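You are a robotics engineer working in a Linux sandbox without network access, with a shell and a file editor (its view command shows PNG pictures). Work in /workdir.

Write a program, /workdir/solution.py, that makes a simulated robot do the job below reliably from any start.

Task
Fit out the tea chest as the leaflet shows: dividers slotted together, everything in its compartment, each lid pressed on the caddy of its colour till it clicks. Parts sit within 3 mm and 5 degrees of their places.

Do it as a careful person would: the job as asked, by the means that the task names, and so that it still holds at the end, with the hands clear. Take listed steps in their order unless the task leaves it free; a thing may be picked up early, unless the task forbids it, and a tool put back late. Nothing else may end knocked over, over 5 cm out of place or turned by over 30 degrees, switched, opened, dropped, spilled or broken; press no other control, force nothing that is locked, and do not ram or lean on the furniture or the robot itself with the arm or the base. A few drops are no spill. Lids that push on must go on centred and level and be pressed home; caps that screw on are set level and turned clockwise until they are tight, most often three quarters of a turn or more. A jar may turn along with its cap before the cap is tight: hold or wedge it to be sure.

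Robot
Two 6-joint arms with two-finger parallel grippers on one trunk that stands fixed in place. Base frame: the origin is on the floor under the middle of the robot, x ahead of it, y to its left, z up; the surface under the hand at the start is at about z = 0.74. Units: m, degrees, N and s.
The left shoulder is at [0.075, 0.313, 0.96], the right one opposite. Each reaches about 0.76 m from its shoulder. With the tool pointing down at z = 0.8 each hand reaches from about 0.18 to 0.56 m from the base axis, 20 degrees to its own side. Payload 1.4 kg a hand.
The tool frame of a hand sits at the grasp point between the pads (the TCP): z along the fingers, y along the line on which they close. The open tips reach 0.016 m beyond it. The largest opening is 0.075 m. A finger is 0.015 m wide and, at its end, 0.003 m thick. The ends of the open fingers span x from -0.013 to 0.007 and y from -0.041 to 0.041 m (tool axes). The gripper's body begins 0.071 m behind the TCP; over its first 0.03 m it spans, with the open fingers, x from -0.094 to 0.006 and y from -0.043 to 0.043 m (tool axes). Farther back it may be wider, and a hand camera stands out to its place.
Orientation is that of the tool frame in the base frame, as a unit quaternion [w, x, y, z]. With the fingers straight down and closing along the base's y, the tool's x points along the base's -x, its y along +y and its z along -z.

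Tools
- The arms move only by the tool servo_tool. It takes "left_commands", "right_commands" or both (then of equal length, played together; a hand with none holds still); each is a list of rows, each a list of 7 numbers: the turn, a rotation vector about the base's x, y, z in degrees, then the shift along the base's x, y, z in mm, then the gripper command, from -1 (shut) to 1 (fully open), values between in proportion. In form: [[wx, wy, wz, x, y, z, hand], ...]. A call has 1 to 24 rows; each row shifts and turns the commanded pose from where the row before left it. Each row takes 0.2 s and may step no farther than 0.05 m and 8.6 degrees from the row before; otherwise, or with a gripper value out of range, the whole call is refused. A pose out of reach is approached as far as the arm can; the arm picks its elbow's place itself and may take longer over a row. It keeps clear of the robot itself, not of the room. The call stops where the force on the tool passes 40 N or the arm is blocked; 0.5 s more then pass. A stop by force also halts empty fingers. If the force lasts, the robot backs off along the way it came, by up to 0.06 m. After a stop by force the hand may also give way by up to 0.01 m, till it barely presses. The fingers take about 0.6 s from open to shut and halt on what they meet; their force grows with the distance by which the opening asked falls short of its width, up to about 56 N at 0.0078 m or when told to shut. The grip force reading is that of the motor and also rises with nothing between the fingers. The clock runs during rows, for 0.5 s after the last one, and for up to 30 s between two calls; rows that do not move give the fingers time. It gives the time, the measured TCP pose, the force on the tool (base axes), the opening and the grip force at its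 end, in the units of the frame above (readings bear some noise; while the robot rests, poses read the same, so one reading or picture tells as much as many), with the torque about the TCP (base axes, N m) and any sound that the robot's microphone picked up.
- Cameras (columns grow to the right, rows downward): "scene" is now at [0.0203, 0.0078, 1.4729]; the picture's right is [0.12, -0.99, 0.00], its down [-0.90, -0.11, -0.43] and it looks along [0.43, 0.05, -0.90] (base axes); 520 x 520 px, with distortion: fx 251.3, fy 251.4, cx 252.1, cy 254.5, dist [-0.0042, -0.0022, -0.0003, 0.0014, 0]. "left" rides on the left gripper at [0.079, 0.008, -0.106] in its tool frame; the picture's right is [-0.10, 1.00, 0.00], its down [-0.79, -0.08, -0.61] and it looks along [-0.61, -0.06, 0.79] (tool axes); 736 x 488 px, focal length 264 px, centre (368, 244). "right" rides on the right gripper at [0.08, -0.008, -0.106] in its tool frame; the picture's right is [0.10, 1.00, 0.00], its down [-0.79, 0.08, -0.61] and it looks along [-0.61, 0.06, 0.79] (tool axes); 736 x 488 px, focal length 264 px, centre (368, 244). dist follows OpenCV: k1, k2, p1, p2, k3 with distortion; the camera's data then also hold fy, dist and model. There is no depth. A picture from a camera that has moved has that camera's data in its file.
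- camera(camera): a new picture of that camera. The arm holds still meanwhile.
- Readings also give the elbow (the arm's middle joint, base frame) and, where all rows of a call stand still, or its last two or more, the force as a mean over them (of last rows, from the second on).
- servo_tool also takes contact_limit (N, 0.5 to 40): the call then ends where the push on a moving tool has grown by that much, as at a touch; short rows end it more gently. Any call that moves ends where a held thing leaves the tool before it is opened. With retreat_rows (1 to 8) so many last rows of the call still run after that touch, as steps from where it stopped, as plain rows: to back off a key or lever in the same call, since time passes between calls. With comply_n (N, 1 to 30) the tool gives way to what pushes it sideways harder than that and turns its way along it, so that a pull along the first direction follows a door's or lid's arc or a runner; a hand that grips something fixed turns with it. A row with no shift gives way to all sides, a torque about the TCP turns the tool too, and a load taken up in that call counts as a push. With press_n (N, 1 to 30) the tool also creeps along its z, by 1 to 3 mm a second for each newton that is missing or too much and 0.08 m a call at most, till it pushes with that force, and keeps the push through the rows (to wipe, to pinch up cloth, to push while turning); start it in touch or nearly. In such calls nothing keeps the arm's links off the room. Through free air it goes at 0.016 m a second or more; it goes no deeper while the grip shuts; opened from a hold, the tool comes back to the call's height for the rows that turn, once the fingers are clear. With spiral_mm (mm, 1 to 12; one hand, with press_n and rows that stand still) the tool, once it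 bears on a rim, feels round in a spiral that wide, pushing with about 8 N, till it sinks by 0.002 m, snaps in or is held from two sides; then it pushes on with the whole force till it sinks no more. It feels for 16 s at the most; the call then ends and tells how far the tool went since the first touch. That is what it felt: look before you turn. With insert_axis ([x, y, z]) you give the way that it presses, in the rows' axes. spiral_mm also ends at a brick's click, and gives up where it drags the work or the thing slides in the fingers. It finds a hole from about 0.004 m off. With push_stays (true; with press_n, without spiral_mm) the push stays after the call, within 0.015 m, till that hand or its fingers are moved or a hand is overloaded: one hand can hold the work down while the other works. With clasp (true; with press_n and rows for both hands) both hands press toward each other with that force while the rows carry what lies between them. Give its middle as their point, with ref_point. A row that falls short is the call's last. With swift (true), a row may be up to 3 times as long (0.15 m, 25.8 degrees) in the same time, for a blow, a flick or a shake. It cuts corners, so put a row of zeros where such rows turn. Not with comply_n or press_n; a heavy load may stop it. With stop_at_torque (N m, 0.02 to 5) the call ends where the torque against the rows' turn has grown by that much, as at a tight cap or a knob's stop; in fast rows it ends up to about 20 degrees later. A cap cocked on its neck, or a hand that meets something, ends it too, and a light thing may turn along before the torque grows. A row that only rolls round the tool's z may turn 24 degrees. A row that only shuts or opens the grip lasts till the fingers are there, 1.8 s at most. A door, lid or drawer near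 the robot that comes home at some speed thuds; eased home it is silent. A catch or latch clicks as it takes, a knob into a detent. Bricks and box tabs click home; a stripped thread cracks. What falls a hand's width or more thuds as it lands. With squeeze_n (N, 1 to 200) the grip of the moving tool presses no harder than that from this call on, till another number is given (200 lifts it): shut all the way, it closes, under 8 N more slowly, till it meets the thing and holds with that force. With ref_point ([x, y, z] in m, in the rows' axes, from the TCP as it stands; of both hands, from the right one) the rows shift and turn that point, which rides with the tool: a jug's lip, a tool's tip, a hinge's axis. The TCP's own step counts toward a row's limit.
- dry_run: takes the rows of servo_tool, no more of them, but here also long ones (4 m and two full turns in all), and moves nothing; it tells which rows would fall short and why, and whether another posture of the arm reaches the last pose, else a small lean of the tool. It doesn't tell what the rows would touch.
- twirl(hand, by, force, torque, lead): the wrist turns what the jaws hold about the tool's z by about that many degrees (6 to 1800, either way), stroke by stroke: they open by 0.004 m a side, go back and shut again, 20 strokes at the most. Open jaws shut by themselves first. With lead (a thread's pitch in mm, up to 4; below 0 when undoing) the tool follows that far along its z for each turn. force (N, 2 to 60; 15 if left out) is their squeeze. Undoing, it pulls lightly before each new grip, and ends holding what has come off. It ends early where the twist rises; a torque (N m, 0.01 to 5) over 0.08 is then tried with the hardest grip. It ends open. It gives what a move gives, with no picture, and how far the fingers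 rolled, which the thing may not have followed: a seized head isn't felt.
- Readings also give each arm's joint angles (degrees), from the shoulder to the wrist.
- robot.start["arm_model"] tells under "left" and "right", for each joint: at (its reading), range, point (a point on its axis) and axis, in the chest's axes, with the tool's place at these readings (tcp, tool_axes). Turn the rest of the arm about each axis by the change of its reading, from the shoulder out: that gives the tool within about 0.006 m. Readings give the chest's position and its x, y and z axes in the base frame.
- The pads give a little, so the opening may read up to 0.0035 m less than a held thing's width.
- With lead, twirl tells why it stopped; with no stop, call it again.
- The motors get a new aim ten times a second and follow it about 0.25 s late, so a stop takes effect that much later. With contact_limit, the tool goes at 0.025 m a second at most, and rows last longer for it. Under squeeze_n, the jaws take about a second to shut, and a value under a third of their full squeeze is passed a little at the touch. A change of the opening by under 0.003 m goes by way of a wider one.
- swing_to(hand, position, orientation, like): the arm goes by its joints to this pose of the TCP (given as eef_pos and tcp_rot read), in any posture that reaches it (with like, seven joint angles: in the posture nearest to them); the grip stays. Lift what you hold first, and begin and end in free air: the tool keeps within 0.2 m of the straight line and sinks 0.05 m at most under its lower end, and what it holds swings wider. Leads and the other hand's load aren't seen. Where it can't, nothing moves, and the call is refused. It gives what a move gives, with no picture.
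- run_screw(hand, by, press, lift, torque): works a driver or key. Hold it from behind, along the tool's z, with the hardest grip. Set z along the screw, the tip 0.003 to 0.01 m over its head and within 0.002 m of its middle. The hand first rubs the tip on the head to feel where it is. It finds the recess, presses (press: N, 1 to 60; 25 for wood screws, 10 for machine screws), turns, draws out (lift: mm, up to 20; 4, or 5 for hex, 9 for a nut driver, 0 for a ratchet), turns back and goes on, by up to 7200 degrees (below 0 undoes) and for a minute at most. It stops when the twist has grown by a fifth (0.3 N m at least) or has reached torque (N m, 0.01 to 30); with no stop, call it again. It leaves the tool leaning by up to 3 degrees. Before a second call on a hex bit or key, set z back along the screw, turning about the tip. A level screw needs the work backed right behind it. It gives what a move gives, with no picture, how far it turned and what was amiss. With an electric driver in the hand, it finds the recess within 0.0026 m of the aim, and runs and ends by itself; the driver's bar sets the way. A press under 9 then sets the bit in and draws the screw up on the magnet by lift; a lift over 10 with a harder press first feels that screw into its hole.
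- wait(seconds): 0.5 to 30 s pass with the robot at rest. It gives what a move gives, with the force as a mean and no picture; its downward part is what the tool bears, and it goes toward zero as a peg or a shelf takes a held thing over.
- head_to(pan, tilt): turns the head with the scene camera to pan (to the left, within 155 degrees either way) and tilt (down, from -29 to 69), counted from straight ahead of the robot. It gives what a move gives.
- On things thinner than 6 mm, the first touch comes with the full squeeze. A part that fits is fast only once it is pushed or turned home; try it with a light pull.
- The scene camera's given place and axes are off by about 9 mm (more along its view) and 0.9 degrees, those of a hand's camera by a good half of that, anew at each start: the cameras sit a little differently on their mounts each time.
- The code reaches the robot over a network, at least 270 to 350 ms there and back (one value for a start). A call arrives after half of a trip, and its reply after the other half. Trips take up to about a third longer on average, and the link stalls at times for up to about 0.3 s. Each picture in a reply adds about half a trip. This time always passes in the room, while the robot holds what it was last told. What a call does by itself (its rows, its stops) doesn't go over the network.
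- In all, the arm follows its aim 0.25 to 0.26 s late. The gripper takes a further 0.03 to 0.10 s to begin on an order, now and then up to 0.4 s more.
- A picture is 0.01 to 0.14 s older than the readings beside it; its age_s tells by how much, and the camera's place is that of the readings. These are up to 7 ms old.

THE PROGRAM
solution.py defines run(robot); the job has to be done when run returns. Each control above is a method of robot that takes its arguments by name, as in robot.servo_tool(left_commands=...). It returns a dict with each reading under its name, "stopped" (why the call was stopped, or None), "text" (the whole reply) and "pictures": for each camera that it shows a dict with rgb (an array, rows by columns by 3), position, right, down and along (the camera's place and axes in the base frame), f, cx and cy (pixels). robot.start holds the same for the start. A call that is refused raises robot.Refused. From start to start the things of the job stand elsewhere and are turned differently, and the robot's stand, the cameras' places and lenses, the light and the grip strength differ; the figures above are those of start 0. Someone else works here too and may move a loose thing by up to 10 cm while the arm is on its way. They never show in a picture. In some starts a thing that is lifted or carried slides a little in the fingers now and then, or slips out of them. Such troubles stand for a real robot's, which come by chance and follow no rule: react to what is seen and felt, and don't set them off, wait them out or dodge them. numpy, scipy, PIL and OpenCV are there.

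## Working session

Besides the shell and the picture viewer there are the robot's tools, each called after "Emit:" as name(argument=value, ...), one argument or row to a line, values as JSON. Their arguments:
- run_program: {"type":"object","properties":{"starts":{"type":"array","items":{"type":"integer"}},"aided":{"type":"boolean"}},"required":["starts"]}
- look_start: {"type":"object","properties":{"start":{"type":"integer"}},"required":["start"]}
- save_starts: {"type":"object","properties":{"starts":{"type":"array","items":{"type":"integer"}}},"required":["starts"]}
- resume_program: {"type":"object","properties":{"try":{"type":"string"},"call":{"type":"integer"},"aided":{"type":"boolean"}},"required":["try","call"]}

Start 0 reads:
clock: 0.0
left_eef_pos: [0.234, 0.4943, 0.9664]
left_tcp_rot: [-0.006, -0.001, 1.0, 0.008]
left_force: [-0.4, 0.0, 0.4]
left_wrist_torque: [0.01, 0.0, 0.01]
left_grip_width: 0.0753
left_grasp_force: 0.1
left_joint angles: [-41.1, 4.3, 0.0, 103.4, 72.2, 91.1, -41.0]
left_elbow: [0.0886, 0.3289, 1.2218]
right_eef_pos: [0.2816, -0.4299, 0.9938]
right_tcp_rot: [-0.004, -0.001, 1.0, -0.006]
right_force: [-0.3, 0.1, 0.2]
right_wrist_torque: [0.0, 0.05, 0.06]
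right_grip_width: 0.075
right_grasp_force: 0.1
right_joint angles: [-25.6, 5.3, 0.0, 96.0, 78.8, 90.8, -25.6]
right_elbow: [0.0993, -0.3178, 1.2198]
chest position: [-0.0, 0.0002, 0.9601]
chest axes: [[1.0, -0.0004, 0.0], [0.0004, 1.0, 0.0], [0.0, 0.0, 1.0]]
head pan, tilt: [6.7, 64.6]
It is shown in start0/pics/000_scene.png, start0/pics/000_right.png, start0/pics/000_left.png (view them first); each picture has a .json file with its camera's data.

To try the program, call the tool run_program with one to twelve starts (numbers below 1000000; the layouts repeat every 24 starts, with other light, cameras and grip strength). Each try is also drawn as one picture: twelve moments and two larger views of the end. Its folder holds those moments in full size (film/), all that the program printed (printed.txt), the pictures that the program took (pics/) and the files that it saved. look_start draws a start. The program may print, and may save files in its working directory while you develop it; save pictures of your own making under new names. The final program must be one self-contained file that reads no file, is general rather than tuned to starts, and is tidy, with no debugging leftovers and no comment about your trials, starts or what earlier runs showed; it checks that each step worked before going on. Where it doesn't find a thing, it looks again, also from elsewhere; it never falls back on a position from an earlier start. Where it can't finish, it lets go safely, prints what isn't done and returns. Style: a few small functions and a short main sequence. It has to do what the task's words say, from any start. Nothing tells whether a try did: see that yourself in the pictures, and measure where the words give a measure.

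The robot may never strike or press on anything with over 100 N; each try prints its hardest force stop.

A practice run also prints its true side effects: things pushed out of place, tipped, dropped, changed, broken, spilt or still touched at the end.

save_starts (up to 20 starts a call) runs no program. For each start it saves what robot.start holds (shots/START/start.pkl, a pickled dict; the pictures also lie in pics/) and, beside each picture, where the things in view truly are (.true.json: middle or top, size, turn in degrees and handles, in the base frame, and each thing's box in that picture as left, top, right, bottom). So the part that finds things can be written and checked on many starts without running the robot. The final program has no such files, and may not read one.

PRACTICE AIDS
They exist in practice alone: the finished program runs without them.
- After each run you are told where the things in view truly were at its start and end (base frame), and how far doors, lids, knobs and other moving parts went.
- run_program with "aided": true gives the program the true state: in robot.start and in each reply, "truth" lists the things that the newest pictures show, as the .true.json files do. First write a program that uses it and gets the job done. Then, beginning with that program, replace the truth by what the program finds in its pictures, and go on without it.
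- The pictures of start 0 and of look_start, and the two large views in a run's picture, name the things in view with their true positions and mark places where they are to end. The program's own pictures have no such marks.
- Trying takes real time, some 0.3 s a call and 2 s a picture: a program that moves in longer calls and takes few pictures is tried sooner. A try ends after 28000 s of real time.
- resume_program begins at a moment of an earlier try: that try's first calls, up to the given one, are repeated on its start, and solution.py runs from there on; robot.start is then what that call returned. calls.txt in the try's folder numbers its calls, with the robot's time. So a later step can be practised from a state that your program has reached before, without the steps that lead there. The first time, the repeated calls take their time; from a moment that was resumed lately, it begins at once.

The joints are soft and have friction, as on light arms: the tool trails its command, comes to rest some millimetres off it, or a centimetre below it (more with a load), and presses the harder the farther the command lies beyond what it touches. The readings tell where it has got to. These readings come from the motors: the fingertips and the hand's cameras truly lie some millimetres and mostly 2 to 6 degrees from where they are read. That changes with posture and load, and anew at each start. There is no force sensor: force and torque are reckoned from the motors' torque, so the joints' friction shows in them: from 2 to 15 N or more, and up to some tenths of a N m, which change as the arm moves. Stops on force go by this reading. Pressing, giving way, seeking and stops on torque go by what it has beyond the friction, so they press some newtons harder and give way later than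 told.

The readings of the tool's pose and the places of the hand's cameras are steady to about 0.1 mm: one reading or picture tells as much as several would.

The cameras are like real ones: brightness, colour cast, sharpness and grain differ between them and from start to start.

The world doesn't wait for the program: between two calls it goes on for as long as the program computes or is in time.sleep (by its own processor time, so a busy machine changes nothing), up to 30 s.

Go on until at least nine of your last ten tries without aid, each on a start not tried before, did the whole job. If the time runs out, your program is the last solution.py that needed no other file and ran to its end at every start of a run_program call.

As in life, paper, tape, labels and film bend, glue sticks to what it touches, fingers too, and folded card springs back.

```bash
cd /workdir; ls -laR . | head -50; cat start0/pics/*.json; nproc; free -g; python3 -c "import cv2, scipy, numpy; print(cv2.__version__, scipy.__version__, numpy.__version__)"
```

```text
.:
total 16
drwxr-xr-x  4 agent agent 4096 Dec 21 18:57 .
drwxr-xr-x 22 root  root  4096 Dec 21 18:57 ..
drwxr-xr-x  2 agent agent 4096 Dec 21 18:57 pics
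drwxr-xr-x  3 agent agent 4096 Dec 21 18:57 start0

./pics:
total 8
drwxr-xr-x 2 agent agent 4096 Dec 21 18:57 .
drwxr-xr-x 4 agent agent 4096 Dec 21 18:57 ..

./start0:
total 12
drwxr-xr-x 3 agent agent 4096 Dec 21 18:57 .
drwxr-xr-x 4 agent agent 4096 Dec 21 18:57 ..
drwxr-xr-x 2 agent agent 4096 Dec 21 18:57 pics

./start0/pics:
total 1172
drwxr-xr-x 2 agent agent   4096 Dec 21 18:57 .
drwxr-xr-x 3 agent agent   4096 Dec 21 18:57 ..
-rw-r--r-- 1 agent agent    197 Jan  1  1970 000_left.json
-rw-r--r-- 1 agent agent 431577 Jan  1  1970 000_left.png
-rw-r--r-- 1 agent agent    198 Jan  1  1970 000_right.json
-rw-r--r-- 1 agent agent 408475 Jan  1  1970 000_right.png
-rw-r--r-- 1 agent agent    275 Jan  1  1970 000_scene.json
-rw-r--r-- 1 agent agent 332116 Jan  1  1970 000_scene.png
{"position": [0.1568, 0.4997, 1.073], "right": [0.0943, 0.9954, 0.014], "down": [0.7944, -0.0838, 0.6016], "along": [0.6001, -0.0455, -0.7987], "f": 263.5, "cx": 368.0, "cy": 244.0, "age_s": 0.043}{"position": [0.2023, -0.4371, 1.1005], "right": [-0.0993, 0.995, -0.0118], "down": [0.792, 0.0862, 0.6044], "along": [0.6024, 0.0507, -0.7965], "f": 263.5, "cx": 368.0, "cy": 244.0, "age_s": 0.026}{"position": [0.0203, 0.0078, 1.4729], "right": [0.1164, -0.9932, 0.0], "down": [-0.8968, -0.1051, -0.4297], "along": [0.4268, 0.05, -0.903], "f": 251.3, "cx": 252.1, "cy": 254.5, "fy": 251.4, "dist": [-0.0042, -0.0022, -0.0003, 0.0014, 0], "model": "radial", "age_s": 0.053}2
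               total        used        free      shared  buff/cache   available
Mem:               3           0           3           0           0           3
Swap:              0           0           0
4.12.0 1.16.1 2.3.5
```

View /workdir/start0/pics/000_scene.png

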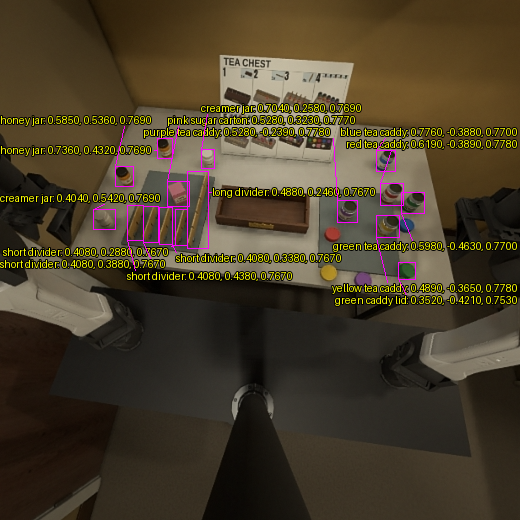

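View /workdir/start0/pics/000_right.png

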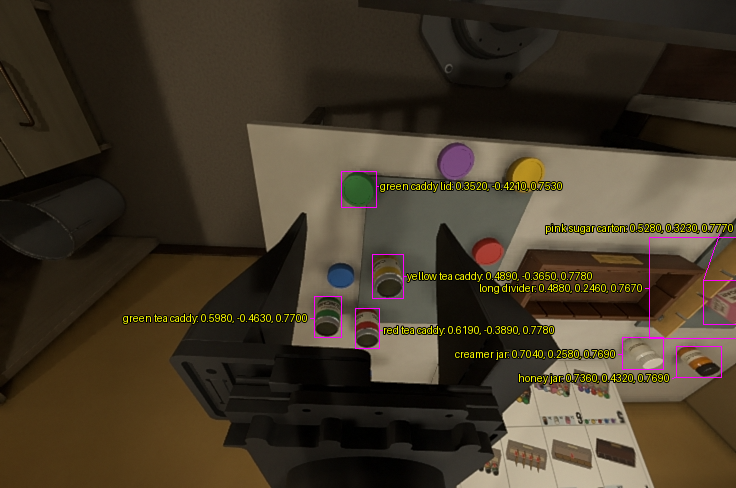

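View /workdir/start0/pics/000_left.png

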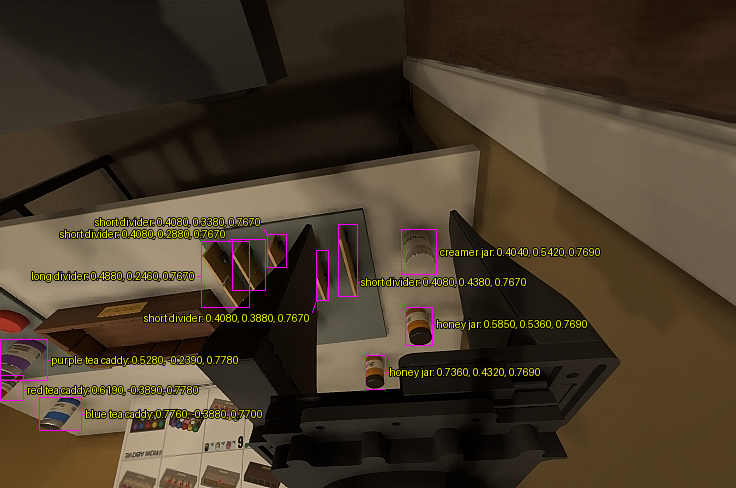

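Emit:
save_starts(
  starts=[0,1,2,3,4,5,6,7,8,9,10,11],
)

```text
shots/0: start.pkl, pics/000_scene.true.json, pics/000_right.true.json, pics/000_left.true.json
shots/1: start.pkl, pics/000_scene.true.json, pics/000_right.true.json, pics/000_left.true.json
shots/2: start.pkl, pics/000_scene.true.json, pics/000_right.true.json, pics/000_left.true.json
shots/3: start.pkl, pics/000_scene.true.json, pics/000_right.true.json, pics/000_left.true.json
shots/4: start.pkl, pics/000_scene.true.json, pics/000_right.true.json, pics/000_left.true.json
shots/5: start.pkl, pics/000_scene.true.json, pics/000_right.true.json, pics/000_left.true.json
shots/6: start.pkl, pics/000_scene.true.json, pics/000_right.true.json, pics/000_left.true.json
shots/7: start.pkl, pics/000_scene.true.json, pics/000_right.true.json, pics/000_left.true.json
shots/8: start.pkl, pics/000_scene.true.json, pics/000_right.true.json, pics/000_left.true.json
shots/9: start.pkl, pics/000_scene.true.json, pics/000_right.true.json, pics/000_left.true.json
shots/10: start.pkl, pics/000_scene.true.json, pics/000_right.true.json, pics/000_left.true.json
shots/11: start.pkl, pics/000_scene.true.json, pics/000_right.true.json, pics/000_left.true.json
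```

Emit:
look_start(
  start=1,
)

```text
clock: 0.0
left_eef_pos: [0.3032, 0.1435, 0.9673]
left_tcp_rot: [0.007, 0.002, 1.0, -0.002]
left_force: [-0.8, 0.5, -0.4]
left_wrist_torque: [0.03, -0.02, 0.02]
left_grip_width: 0.0749
left_grasp_force: 0.1
left_joint angles: [28.7, 11.3, 0.0, 94.9, 73.0, 90.1, 28.5]
left_elbow: [0.1239, 0.2669, 1.2178]
right_eef_pos: [0.3127, -0.1204, 0.9671]
right_tcp_rot: [0.004, -0.001, 1.0, -0.001]
right_force: [0.1, -0.2, 0.7]
right_wrist_torque: [-0.01, -0.03, 0.0]
right_grip_width: 0.0751
right_grasp_force: 0.1
right_joint angles: [31.4, 16.1, 0.0, 89.0, 74.5, 90.3, 31.3]
right_elbow: [0.1395, -0.2545, 1.2128]
chest position: [0.0, 0.0001, 0.96]
chest axes: [[1.0, -0.0004, 0.0], [0.0004, 1.0, 0.0], [0.0, 0.0, 1.0]]
head pan, tilt: [-1.9, 60.6]
pictures: runs/002_start1/pics/000_scene.png, runs/002_start1/pics/000_right.png, runs/002_start1/pics/000_left.png
```

```bash
cd /workdir; for c in scene right left; do cat shots/0/pics/000_$c.true.json; echo; echo; done; python3 -c "
import pickle
s=pickle.load(open('shots/0/start.pkl','rb'))
for k,v in s.items():
    if k=='pictures':
        for c,p in v.items(): print(c,{a:(b if a!='rgb' else b.shape) for a,b in p.items()})
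    else: print(k,v)
"
```

```text
{"time_s": 0.0, "things": [{"name": "long divider", "centre": [0.488, 0.246, 0.767], "size": [0.283, 0.004, 0.038], "yaw": 0.0, "tilt": 0, "foot_top_z": [0.748, 0.786], "box": [187, 171, 208, 248]}, {"name": "short divider", "centre": [0.408, 0.288, 0.767], "size": [0.115, 0.004, 0.038], "yaw": 0.0, "tilt": 0, "foot_top_z": [0.748, 0.786], "box": [175, 209, 187, 245]}, {"name": "short divider", "centre": [0.408, 0.338, 0.767], "size": [0.115, 0.004, 0.038], "yaw": 0.0, "tilt": 0, "foot_top_z": [0.748, 0.786], "box": [159, 207, 172, 244]}, {"name": "short divider", "centre": [0.408, 0.388, 0.767], "size": [0.115, 0.004, 0.038], "yaw": 0.0, "tilt": 0, "foot_top_z": [0.748, 0.786], "box": [143, 206, 158, 242]}, {"name": "short divider", "centre": [0.408, 0.438, 0.767], "size": [0.115, 0.004, 0.038], "yaw": 0.0, "tilt": 0, "foot_top_z": [0.748, 0.786], "box": [127, 205, 143, 240]}, {"name": "green tea caddy", "centre": [0.598, -0.463, 0.77], "size": [0.046, 0.046, 0.06], "yaw": -98.0, "tilt": 0, "foot_top_z": [0.74, 0.8], "box": [401, 192, 424, 213]}, {"name": "yellow tea caddy", "centre": [0.489, -0.365, 0.778], "size": [0.046, 0.046, 0.06], "yaw": -10.0, "tilt": 0, "foot_top_z": [0.748, 0.808], "box": [376, 215, 399, 237]}, {"name": "red tea caddy", "centre": [0.619, -0.389, 0.778], "size": [0.046, 0.046, 0.06], "yaw": -2.0, "tilt": 0, "foot_top_z": [0.748, 0.808], "box": [380, 183, 403, 205]}, {"name": "blue tea caddy", "centre": [0.776, -0.388, 0.77], "size": [0.046, 0.046, 0.06], "yaw": -66.0, "tilt": 0, "foot_top_z": [0.74, 0.8], "box": [376, 150, 395, 171]}, {"name": "purple tea caddy", "centre": [0.528, -0.239, 0.778], "size": [0.046, 0.046, 0.06], "yaw": -90.0, "tilt": 0, "foot_top_z": [0.748, 0.808], "box": [337, 200, 357, 222]},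 {"name": "honey jar", "centre": [0.736, 0.432, 0.769], "size": [0.042, 0.042, 0.058], "yaw": -40.0, "tilt": 0, "foot_top_z": [0.74, 0.798], "box": [157, 138, 172, 158]}, {"name": "creamer jar", "centre": [0.404, 0.542, 0.769], "size": [0.042, 0.042, 0.058], "yaw": -80.0, "tilt": 0, "foot_top_z": [0.74, 0.798], "box": [93, 209, 115, 229]}, {"name": "pink sugar carton", "centre": [0.528, 0.323, 0.777], "size": [0.047, 0.047, 0.058], "yaw": -145.0, "tilt": 0, "foot_top_z": [0.748, 0.806], "box": [167, 181, 189, 206]}, {"name": "creamer jar", "centre": [0.704, 0.258, 0.769], "size": [0.042, 0.042, 0.058], "yaw": -47.0, "tilt": 0, "foot_top_z": [0.74, 0.798], "box": [201, 149, 214, 168]}, {"name": "honey jar", "centre": [0.585, 0.536, 0.769], "size": [0.042, 0.042, 0.058], "yaw": 177.0, "tilt": 0, "foot_top_z": [0.74, 0.798], "box": [115, 166, 133, 186]}, {"name": "green caddy lid", "centre": [0.352, -0.421, 0.753], "size": [0.049, 0.049, 0.016], "yaw": -90.0, "tilt": 13, "foot_top_z": [0.74, 0.766], "box": [398, 262, 415, 279]}]}

{"time_s": 0.0, "things": [{"name": "long divider", "centre": [0.488, 0.246, 0.767], "size": [0.283, 0.004, 0.038], "yaw": 0.0, "tilt": 0, "foot_top_z": [0.748, 0.786], "box": [649, 237, 736, 338]}, {"name": "short divider", "centre": [0.408, 0.288, 0.767], "size": [0.115, 0.004, 0.038], "yaw": 0.0, "tilt": 0, "foot_top_z": [0.748, 0.786]}, {"name": "short divider", "centre": [0.408, 0.338, 0.767], "size": [0.115, 0.004, 0.038], "yaw": 0.0, "tilt": 0, "foot_top_z": [0.748, 0.786]}, {"name": "short divider", "centre": [0.408, 0.388, 0.767], "size": [0.115, 0.004, 0.038], "yaw": 0.0, "tilt": 0, "foot_top_z": [0.748, 0.786]}, {"name": "short divider", "centre": [0.408, 0.438, 0.767], "size": [0.115, 0.004, 0.038], "yaw": 0.0, "tilt": 0, "foot_top_z":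 [0.748, 0.786]}, {"name": "green tea caddy", "centre": [0.598, -0.463, 0.77], "size": [0.046, 0.046, 0.06], "yaw": -98.0, "tilt": 0, "foot_top_z": [0.74, 0.8], "box": [314, 296, 341, 337]}, {"name": "yellow tea caddy", "centre": [0.489, -0.365, 0.778], "size": [0.046, 0.046, 0.06], "yaw": -10.0, "tilt": 0, "foot_top_z": [0.748, 0.808], "box": [372, 254, 403, 298]}, {"name": "red tea caddy", "centre": [0.619, -0.389, 0.778], "size": [0.046, 0.046, 0.06], "yaw": -2.0, "tilt": 0, "foot_top_z": [0.748, 0.808], "box": [355, 308, 379, 348]}, {"name": "blue tea caddy", "centre": [0.776, -0.388, 0.77], "size": [0.046, 0.046, 0.06], "yaw": -66.0, "tilt": 0, "foot_top_z": [0.74, 0.8]}, {"name": "purple tea caddy", "centre": [0.528, -0.239, 0.778], "size": [0.046, 0.046, 0.06], "yaw": -90.0, "tilt": 0, "foot_top_z": [0.748, 0.808]}, {"name": "honey jar", "centre": [0.736, 0.432, 0.769], "size": [0.042, 0.042, 0.058], "yaw": -40.0, "tilt": 0, "foot_top_z": [0.74, 0.798], "box": [676, 346, 721, 377]}, {"name": "creamer jar", "centre": [0.404, 0.542, 0.769], "size": [0.042, 0.042, 0.058], "yaw": -80.0, "tilt": 0, "foot_top_z": [0.74, 0.798]}, {"name": "pink sugar carton", "centre": [0.528, 0.323, 0.777], "size": [0.047, 0.047, 0.058], "yaw": -145.0, "tilt": 0, "foot_top_z": [0.748, 0.806], "box": [703, 280, 736, 324]}, {"name": "creamer jar", "centre": [0.704, 0.258, 0.769], "size": [0.042, 0.042, 0.058], "yaw": -47.0, "tilt": 0, "foot_top_z": [0.74, 0.798], "box": [622, 337, 663, 369]}, {"name": "honey jar", "centre": [0.585, 0.536, 0.769], "size": [0.042, 0.042, 0.058], "yaw": 177.0, "tilt": 0, "foot_top_z": [0.74, 0.798]}, {"name": "green caddy lid", "centre": [0.352, -0.421, 0.753], "size": [0.049, 0.049, 0.016], "yaw": -90.0, "tilt": 13, "foot_top_z": [0.74, 0.766], "box": [341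, 171, 376, 207]}]}

{"time_s": 0.0, "things": [{"name": "long divider", "centre": [0.488, 0.246, 0.767], "size": [0.283, 0.004, 0.038], "yaw": 0.0, "tilt": 0, "foot_top_z": [0.748, 0.786], "box": [201, 241, 249, 307]}, {"name": "short divider", "centre": [0.408, 0.288, 0.767], "size": [0.115, 0.004, 0.038], "yaw": 0.0, "tilt": 0, "foot_top_z": [0.748, 0.786], "box": [232, 239, 265, 290]}, {"name": "short divider", "centre": [0.408, 0.338, 0.767], "size": [0.115, 0.004, 0.038], "yaw": 0.0, "tilt": 0, "foot_top_z": [0.748, 0.786], "box": [267, 234, 286, 267]}, {"name": "short divider", "centre": [0.408, 0.388, 0.767], "size": [0.115, 0.004, 0.038], "yaw": 0.0, "tilt": 0, "foot_top_z": [0.748, 0.786], "box": [316, 250, 328, 300]}, {"name": "short divider", "centre": [0.408, 0.438, 0.767], "size": [0.115, 0.004, 0.038], "yaw": 0.0, "tilt": 0, "foot_top_z": [0.748, 0.786], "box": [338, 224, 357, 296]}, {"name": "green tea caddy", "centre": [0.598, -0.463, 0.77], "size": [0.046, 0.046, 0.06], "yaw": -98.0, "tilt": 0, "foot_top_z": [0.74, 0.8]}, {"name": "yellow tea caddy", "centre": [0.489, -0.365, 0.778], "size": [0.046, 0.046, 0.06], "yaw": -10.0, "tilt": 0, "foot_top_z": [0.748, 0.808]}, {"name": "red tea caddy", "centre": [0.619, -0.389, 0.778], "size": [0.046, 0.046, 0.06], "yaw": -2.0, "tilt": 0, "foot_top_z": [0.748, 0.808], "box": [0, 375, 23, 400]}, {"name": "blue tea caddy", "centre": [0.776, -0.388, 0.77], "size": [0.046, 0.046, 0.06], "yaw": -66.0, "tilt": 0, "foot_top_z": [0.74, 0.8], "box": [39, 397, 81, 430]}, {"name": "purple tea caddy", "centre": [0.528, -0.239, 0.778], "size": [0.046, 0.046, 0.06], "yaw": -90.0, "tilt": 0, "foot_top_z": [0.748, 0.808], "box": [0, 339, 47, 380]}, {"name": "honey jar", "centre": [0.736, 0.432, 0.769], "size": [0.042, 0.042, 0.058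], "yaw": -40.0, "tilt": 0, "foot_top_z": [0.74, 0.798], "box": [365, 355, 385, 389]}, {"name": "creamer jar", "centre": [0.404, 0.542, 0.769], "size": [0.042, 0.042, 0.058], "yaw": -80.0, "tilt": 0, "foot_top_z": [0.74, 0.798], "box": [401, 229, 436, 274]}, {"name": "pink sugar carton", "centre": [0.528, 0.323, 0.777], "size": [0.047, 0.047, 0.058], "yaw": -145.0, "tilt": 0, "foot_top_z": [0.748, 0.806]}, {"name": "creamer jar", "centre": [0.704, 0.258, 0.769], "size": [0.042, 0.042, 0.058], "yaw": -47.0, "tilt": 0, "foot_top_z": [0.74, 0.798]}, {"name": "honey jar", "centre": [0.585, 0.536, 0.769], "size": [0.042, 0.042, 0.058], "yaw": 177.0, "tilt": 0, "foot_top_z": [0.74, 0.798], "box": [405, 307, 432, 345]}, {"name": "green caddy lid", "centre": [0.352, -0.421, 0.753], "size": [0.049, 0.049, 0.016], "yaw": -90.0, "tilt": 13, "foot_top_z": [0.74, 0.766]}]}

stopped None
text clock: 0.0
left_eef_pos: [0.234, 0.4943, 0.9664]
left_tcp_rot: [-0.006, -0.001, 1.0, 0.008]
left_force: [-0.4, 0.0, 0.4]
left_wrist_torque: [0.01, 0.0, 0.01]
left_grip_width: 0.0753
left_grasp_force: 0.1
left_joint angles: [-41.1, 4.3, 0.0, 103.4, 72.2, 91.1, -41.0]
left_elbow: [0.0886, 0.3289, 1.2218]
right_eef_pos: [0.2816, -0.4299, 0.9938]
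right_tcp_rot: [-0.004, -0.001, 1.0, -0.006]
right_force: [-0.3, 0.1, 0.2]
right_wrist_torque: [0.0, 0.05, 0.06]
right_grip_width: 0.075
right_grasp_force: 0.1
right_joint angles: [-25.6, 5.3, 0.0, 96.0, 78.8, 90.8, -25.6]
right_elbow: [0.0993, -0.3178, 1.2198]
chest position: [-0.0, 0.0002, 0.9601]
chest axes: [[1.0, -0.0004, 0.0], [0.0004, 1.0, 0.0], [0.0, 0.0, 1.0]]
head pan, tilt: [6.7, 64.6]
clock 0.0
left_eef_pos [0.234, 0.4943, 0.9664]
left_tcp_rot [-0.006, -0.001, 1.0, 0.008]
left_force [-0.4, 0.0, 0.4]
left_wrist_torque [0.01, 0.0, 0.01]
left_grip_width 0.0753
left_grasp_force 0.1
left_joint angles [-41.1, 4.3, 0.0, 103.4, 72.2, 91.1, -41.0]
left_elbow [0.0886, 0.3289, 1.2218]
right_eef_pos [0.2816, -0.4299, 0.9938]
right_tcp_rot [-0.004, -0.001, 1.0, -0.006]
right_force [-0.3, 0.1, 0.2]
right_wrist_torque [0.0, 0.05, 0.06]
right_grip_width 0.075
right_grasp_force 0.1
right_joint angles [-25.6, 5.3, 0.0, 96.0, 78.8, 90.8, -25.6]
right_elbow [0.0993, -0.3178, 1.2198]
chest position [-0.0, 0.0002, 0.9601]
chest axes [[1.0, -0.0004, 0.0], [0.0004, 1.0, 0.0], [0.0, 0.0, 1.0]]
head pan, tilt [6.7, 64.6]
scene {'position': array([0.0203, 0.0078, 1.4729]), 'right': array([ 0.1164, -0.9932,  0.    ]), 'down': array([-0.8968, -0.1051, -0.4297]), 'along': array([ 0.4268,  0.05  , -0.903 ]), 'f': 251.3, 'cx': 252.1, 'cy': 254.5, 'fy': 251.4, 'dist': array([-0.0042, -0.0022, -0.0003,  0.0014,  0.    ]), 'model': 'radial', 'age_s': 0.053, 'rgb': (520, 520, 3)}
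right {'position': array([ 0.2023, -0.4371,  1.1005]), 'right': array([-0.0993,  0.995 , -0.0118]), 'down': array([0.792 , 0.0862, 0.6044]), 'along': array([ 0.6024,  0.0507, -0.7965]), 'f': 263.5, 'cx': 368.0, 'cy': 244.0, 'age_s': 0.026, 'rgb': (488, 736, 3)}
left {'position': array([0.1568, 0.4997, 1.073 ]), 'right': array([0.0943, 0.9954, 0.014 ]), 'down': array([ 0.7944, -0.0838,  0.6016]), 'along': array([ 0.6001, -0.0455, -0.7987]), 'f': 263.5, 'cx': 368.0, 'cy': 244.0, 'age_s': 0.043, 'rgb': (488, 736, 3)}
arm_model {'left': {'at': [-41.1, 4.33, 0.0, 103.36, 72.23, 91.12, -40.96], 'range': [[-148.0, 173.0], [-88.0, 118.0], [0.0, 0.0], [2.0, 175.0], [-88.0, 88.0], [2.0, 178.0], [-118.0, 118.0]], 'point': [[0.06, 0.3, -0.0409], [0.0751, 0.3131, 0.0], [0.0751, 0.3131, 0.0], [0.0901, 0.3262, 0.2632], [0.2797, 0.4917, 0.246], [0.3096, 0.5177, 0.172], [0.2794, 0.4923, 0.1367]], 'axis': [[0.0, 0.0, -1.0], [-0.6574, 0.7535, 0.0], [0.0, 0.0, 0.0], [-0.6574, 0.7535, 0.0], [-0.6574, 0.7535, 0.0], [0.7535, 0.6574, 0.0014], [0.0118, -0.0156, 0.9998]], 'slides': [False, False, False, False, False, False, False], 'tcp': [0.2338, 0.4942, 0.0062], 'tool_axes': [[-0.9999, -0.0027, 0.0117], [-0.0025, 0.9999, 0.0157], [-0.0118, 0.0156, -0.9998]]}, 'right': {'at': [-25.55, 5.29, 0.0, 95.98, 78.85, 90.85, -25.64], 'range': [[-148.0, 173.0], [-88.0, 118.0], [0.0, 0.0], [2.0, 175.0], [-88.0, 88.0], [2.0, 178.0], [-118.0, 118.0]], 'point': [[0.06, -0.3, -0.0409], [0.0781, -0.3086, 0.0], [0.0781, -0.3086, 0.0], [0.1, -0.3191, 0.2629], [0.3274, -0.4278, 0.2738], [0.3629, -0.4448, 0.1997], [0.3269, -0.4282, 0.1645]], 'axis': [[0.0, 0.0, 1.0], [0.4313, 0.9022, 0.0], [0.0, 0.0, 0.0], [0.4313, 0.9022, 0.0], [0.4313, 0.9022, 0.0], [-0.9022, 0.4313, 0.0021], [-0.0083, -0.0124, -0.9999]], 'slides':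 [False, False, False, False, False, False, False], 'tcp': [0.2818, -0.4299, 0.0339], 'tool_axes': [[-1.0, -0.0014, 0.0083], [-0.0016, 0.9999, -0.0124], [-0.0083, -0.0124, -0.9999]]}}
```

View /workdir/runs/002_start1/pics/000_scene.png

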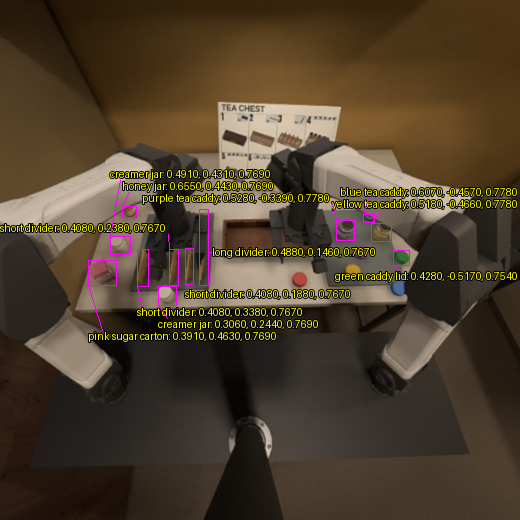

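```bash
cd /workdir; mkdir -p v; cat > crop.py <<'E'
import sys
from PIL import Image
def crop(src,box,scale,dst):
    im=Image.open(src).convert('RGB').crop(box); im=im.resize((int(im.width*scale),int(im.height*scale)),Image.BICUBIC); im.save(dst)
if __name__=='__main__':
    a=sys.argv
    crop(a[1],tuple(map(int,a[2:6])),float(a[6]),a[7] if len(a)>7 else 'v/c.png')
E
python3 crop.py shots/0/pics/000_scene.png 70 40 460 310 3.5 v/a.png; python3 crop.py shots/0/pics/000_scene.png 205 45 365 175 8 v/b.png; ls shots/0/pics
```

```text
000_left.json
000_left.png
000_left.true.json
000_right.json
000_right.png
000_right.true.json
000_scene.json
000_scene.png
000_scene.true.json
```

View /workdir/v/a.png

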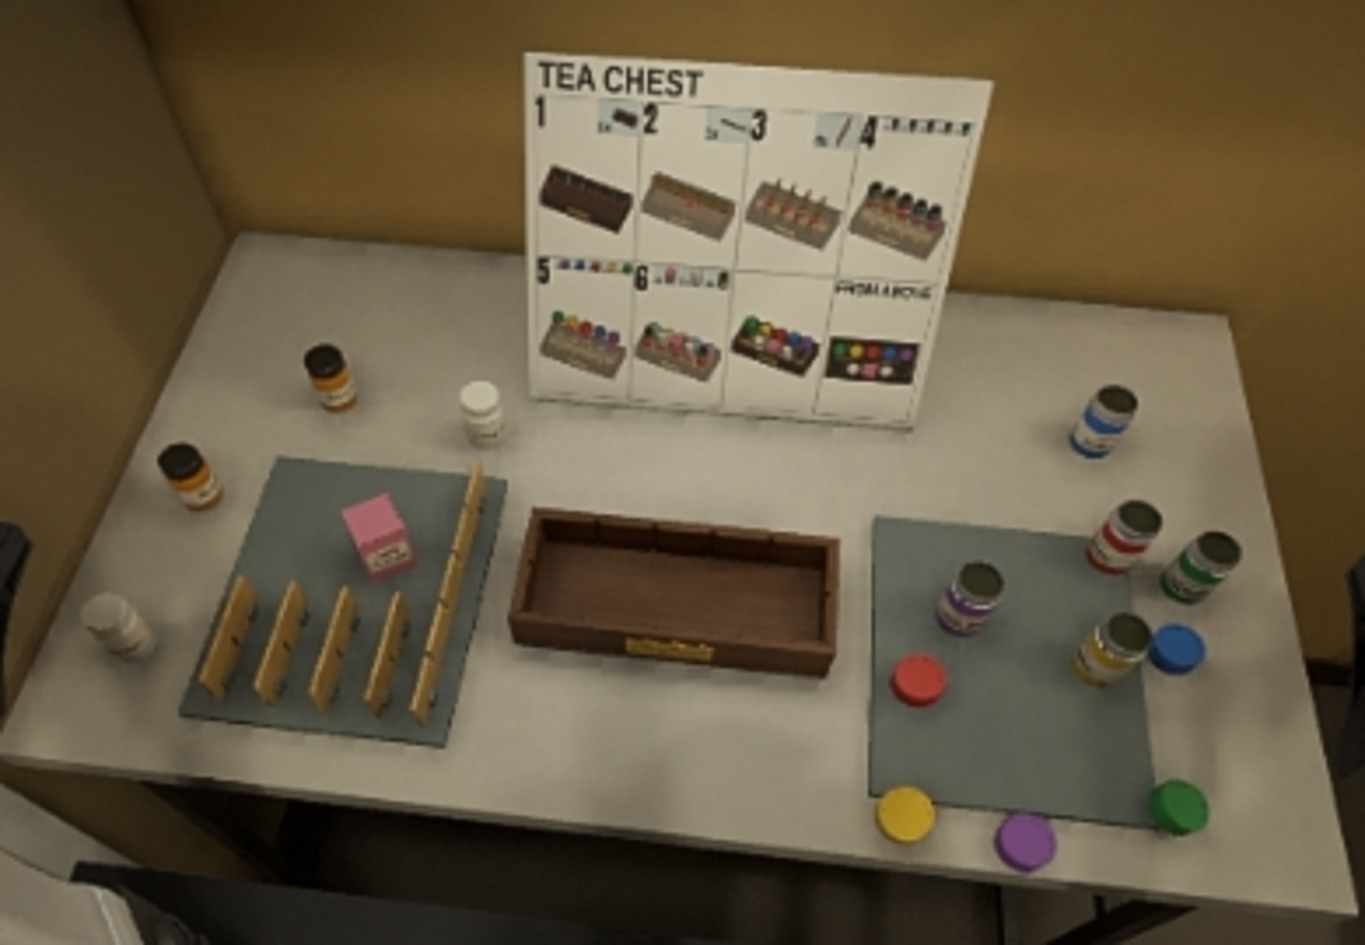

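View /workdir/v/b.png

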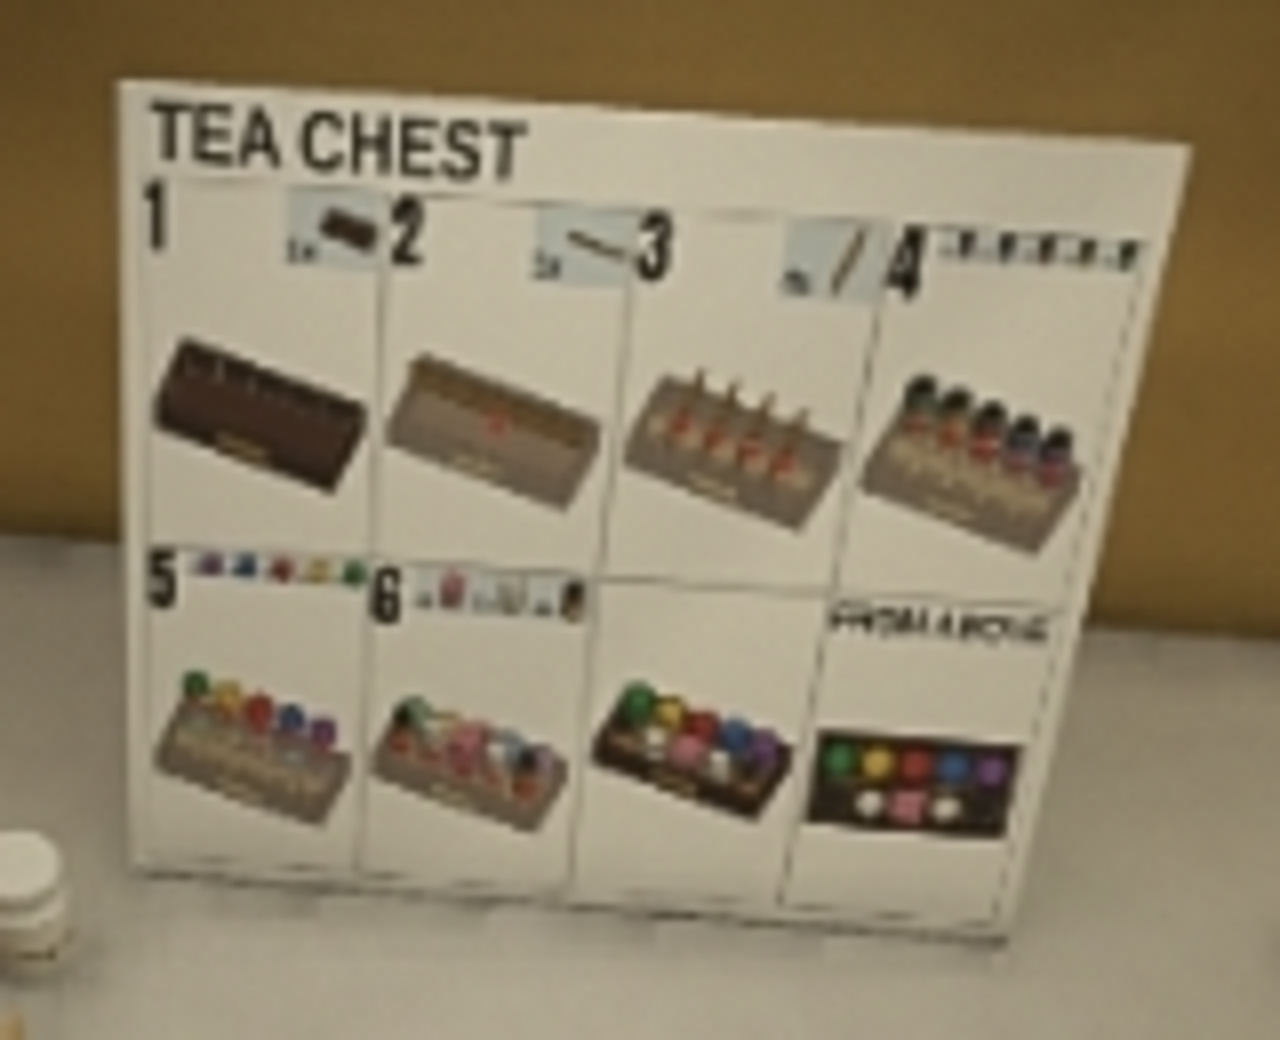

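Emit:
save_starts(
  starts=[12,13,14,15,16,17,18,19,20,21,22,23],
)

```text
shots/12: start.pkl, pics/000_scene.true.json, pics/000_right.true.json, pics/000_left.true.json
shots/13: start.pkl, pics/000_scene.true.json, pics/000_right.true.json, pics/000_left.true.json
shots/14: start.pkl, pics/000_scene.true.json, pics/000_right.true.json, pics/000_left.true.json
shots/15: start.pkl, pics/000_scene.true.json, pics/000_right.true.json, pics/000_left.true.json
shots/16: start.pkl, pics/000_scene.true.json, pics/000_right.true.json, pics/000_left.true.json
shots/17: start.pkl, pics/000_scene.true.json, pics/000_right.true.json, pics/000_left.true.json
shots/18: start.pkl, pics/000_scene.true.json, pics/000_right.true.json, pics/000_left.true.json
shots/19: start.pkl, pics/000_scene.true.json, pics/000_right.true.json, pics/000_left.true.json
shots/20: start.pkl, pics/000_scene.true.json, pics/000_right.true.json, pics/000_left.true.json
shots/21: start.pkl, pics/000_scene.true.json, pics/000_right.true.json, pics/000_left.true.json
shots/22: start.pkl, pics/000_scene.true.json, pics/000_right.true.json, pics/000_left.true.json
shots/23: start.pkl, pics/000_scene.true.json, pics/000_right.true.json, pics/000_left.true.json
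```

```bash
cd /workdir; cat > sheet.py <<'E'
from PIL import Image, ImageDraw
import sys
def sheet(ims,cols,dst):
    w=max(i.width for i in ims);h=max(i.height for i in ims)
    S=Image.new('RGB',(w*cols,h*((len(ims)+cols-1)//cols)))
    for k,i in enumerate(ims): S.paste(i,(k%cols*w,k//cols*h))
    S.save(dst)
E
python3 -c "
from sheet import *
for n in range(4):
    ims=[]
    for s in range(n*6,n*6+6):
        im=Image.open(f'shots/{s}/pics/000_scene.png').crop((40,20,480,350)).resize((880,660),Image.BICUBIC)
        ImageDraw.Draw(im).text((5,5),str(s),font_size=30)
        ims.append(im)
    sheet(ims,2,f'v/s{n}.png')
"
```

```text
(no output)
```

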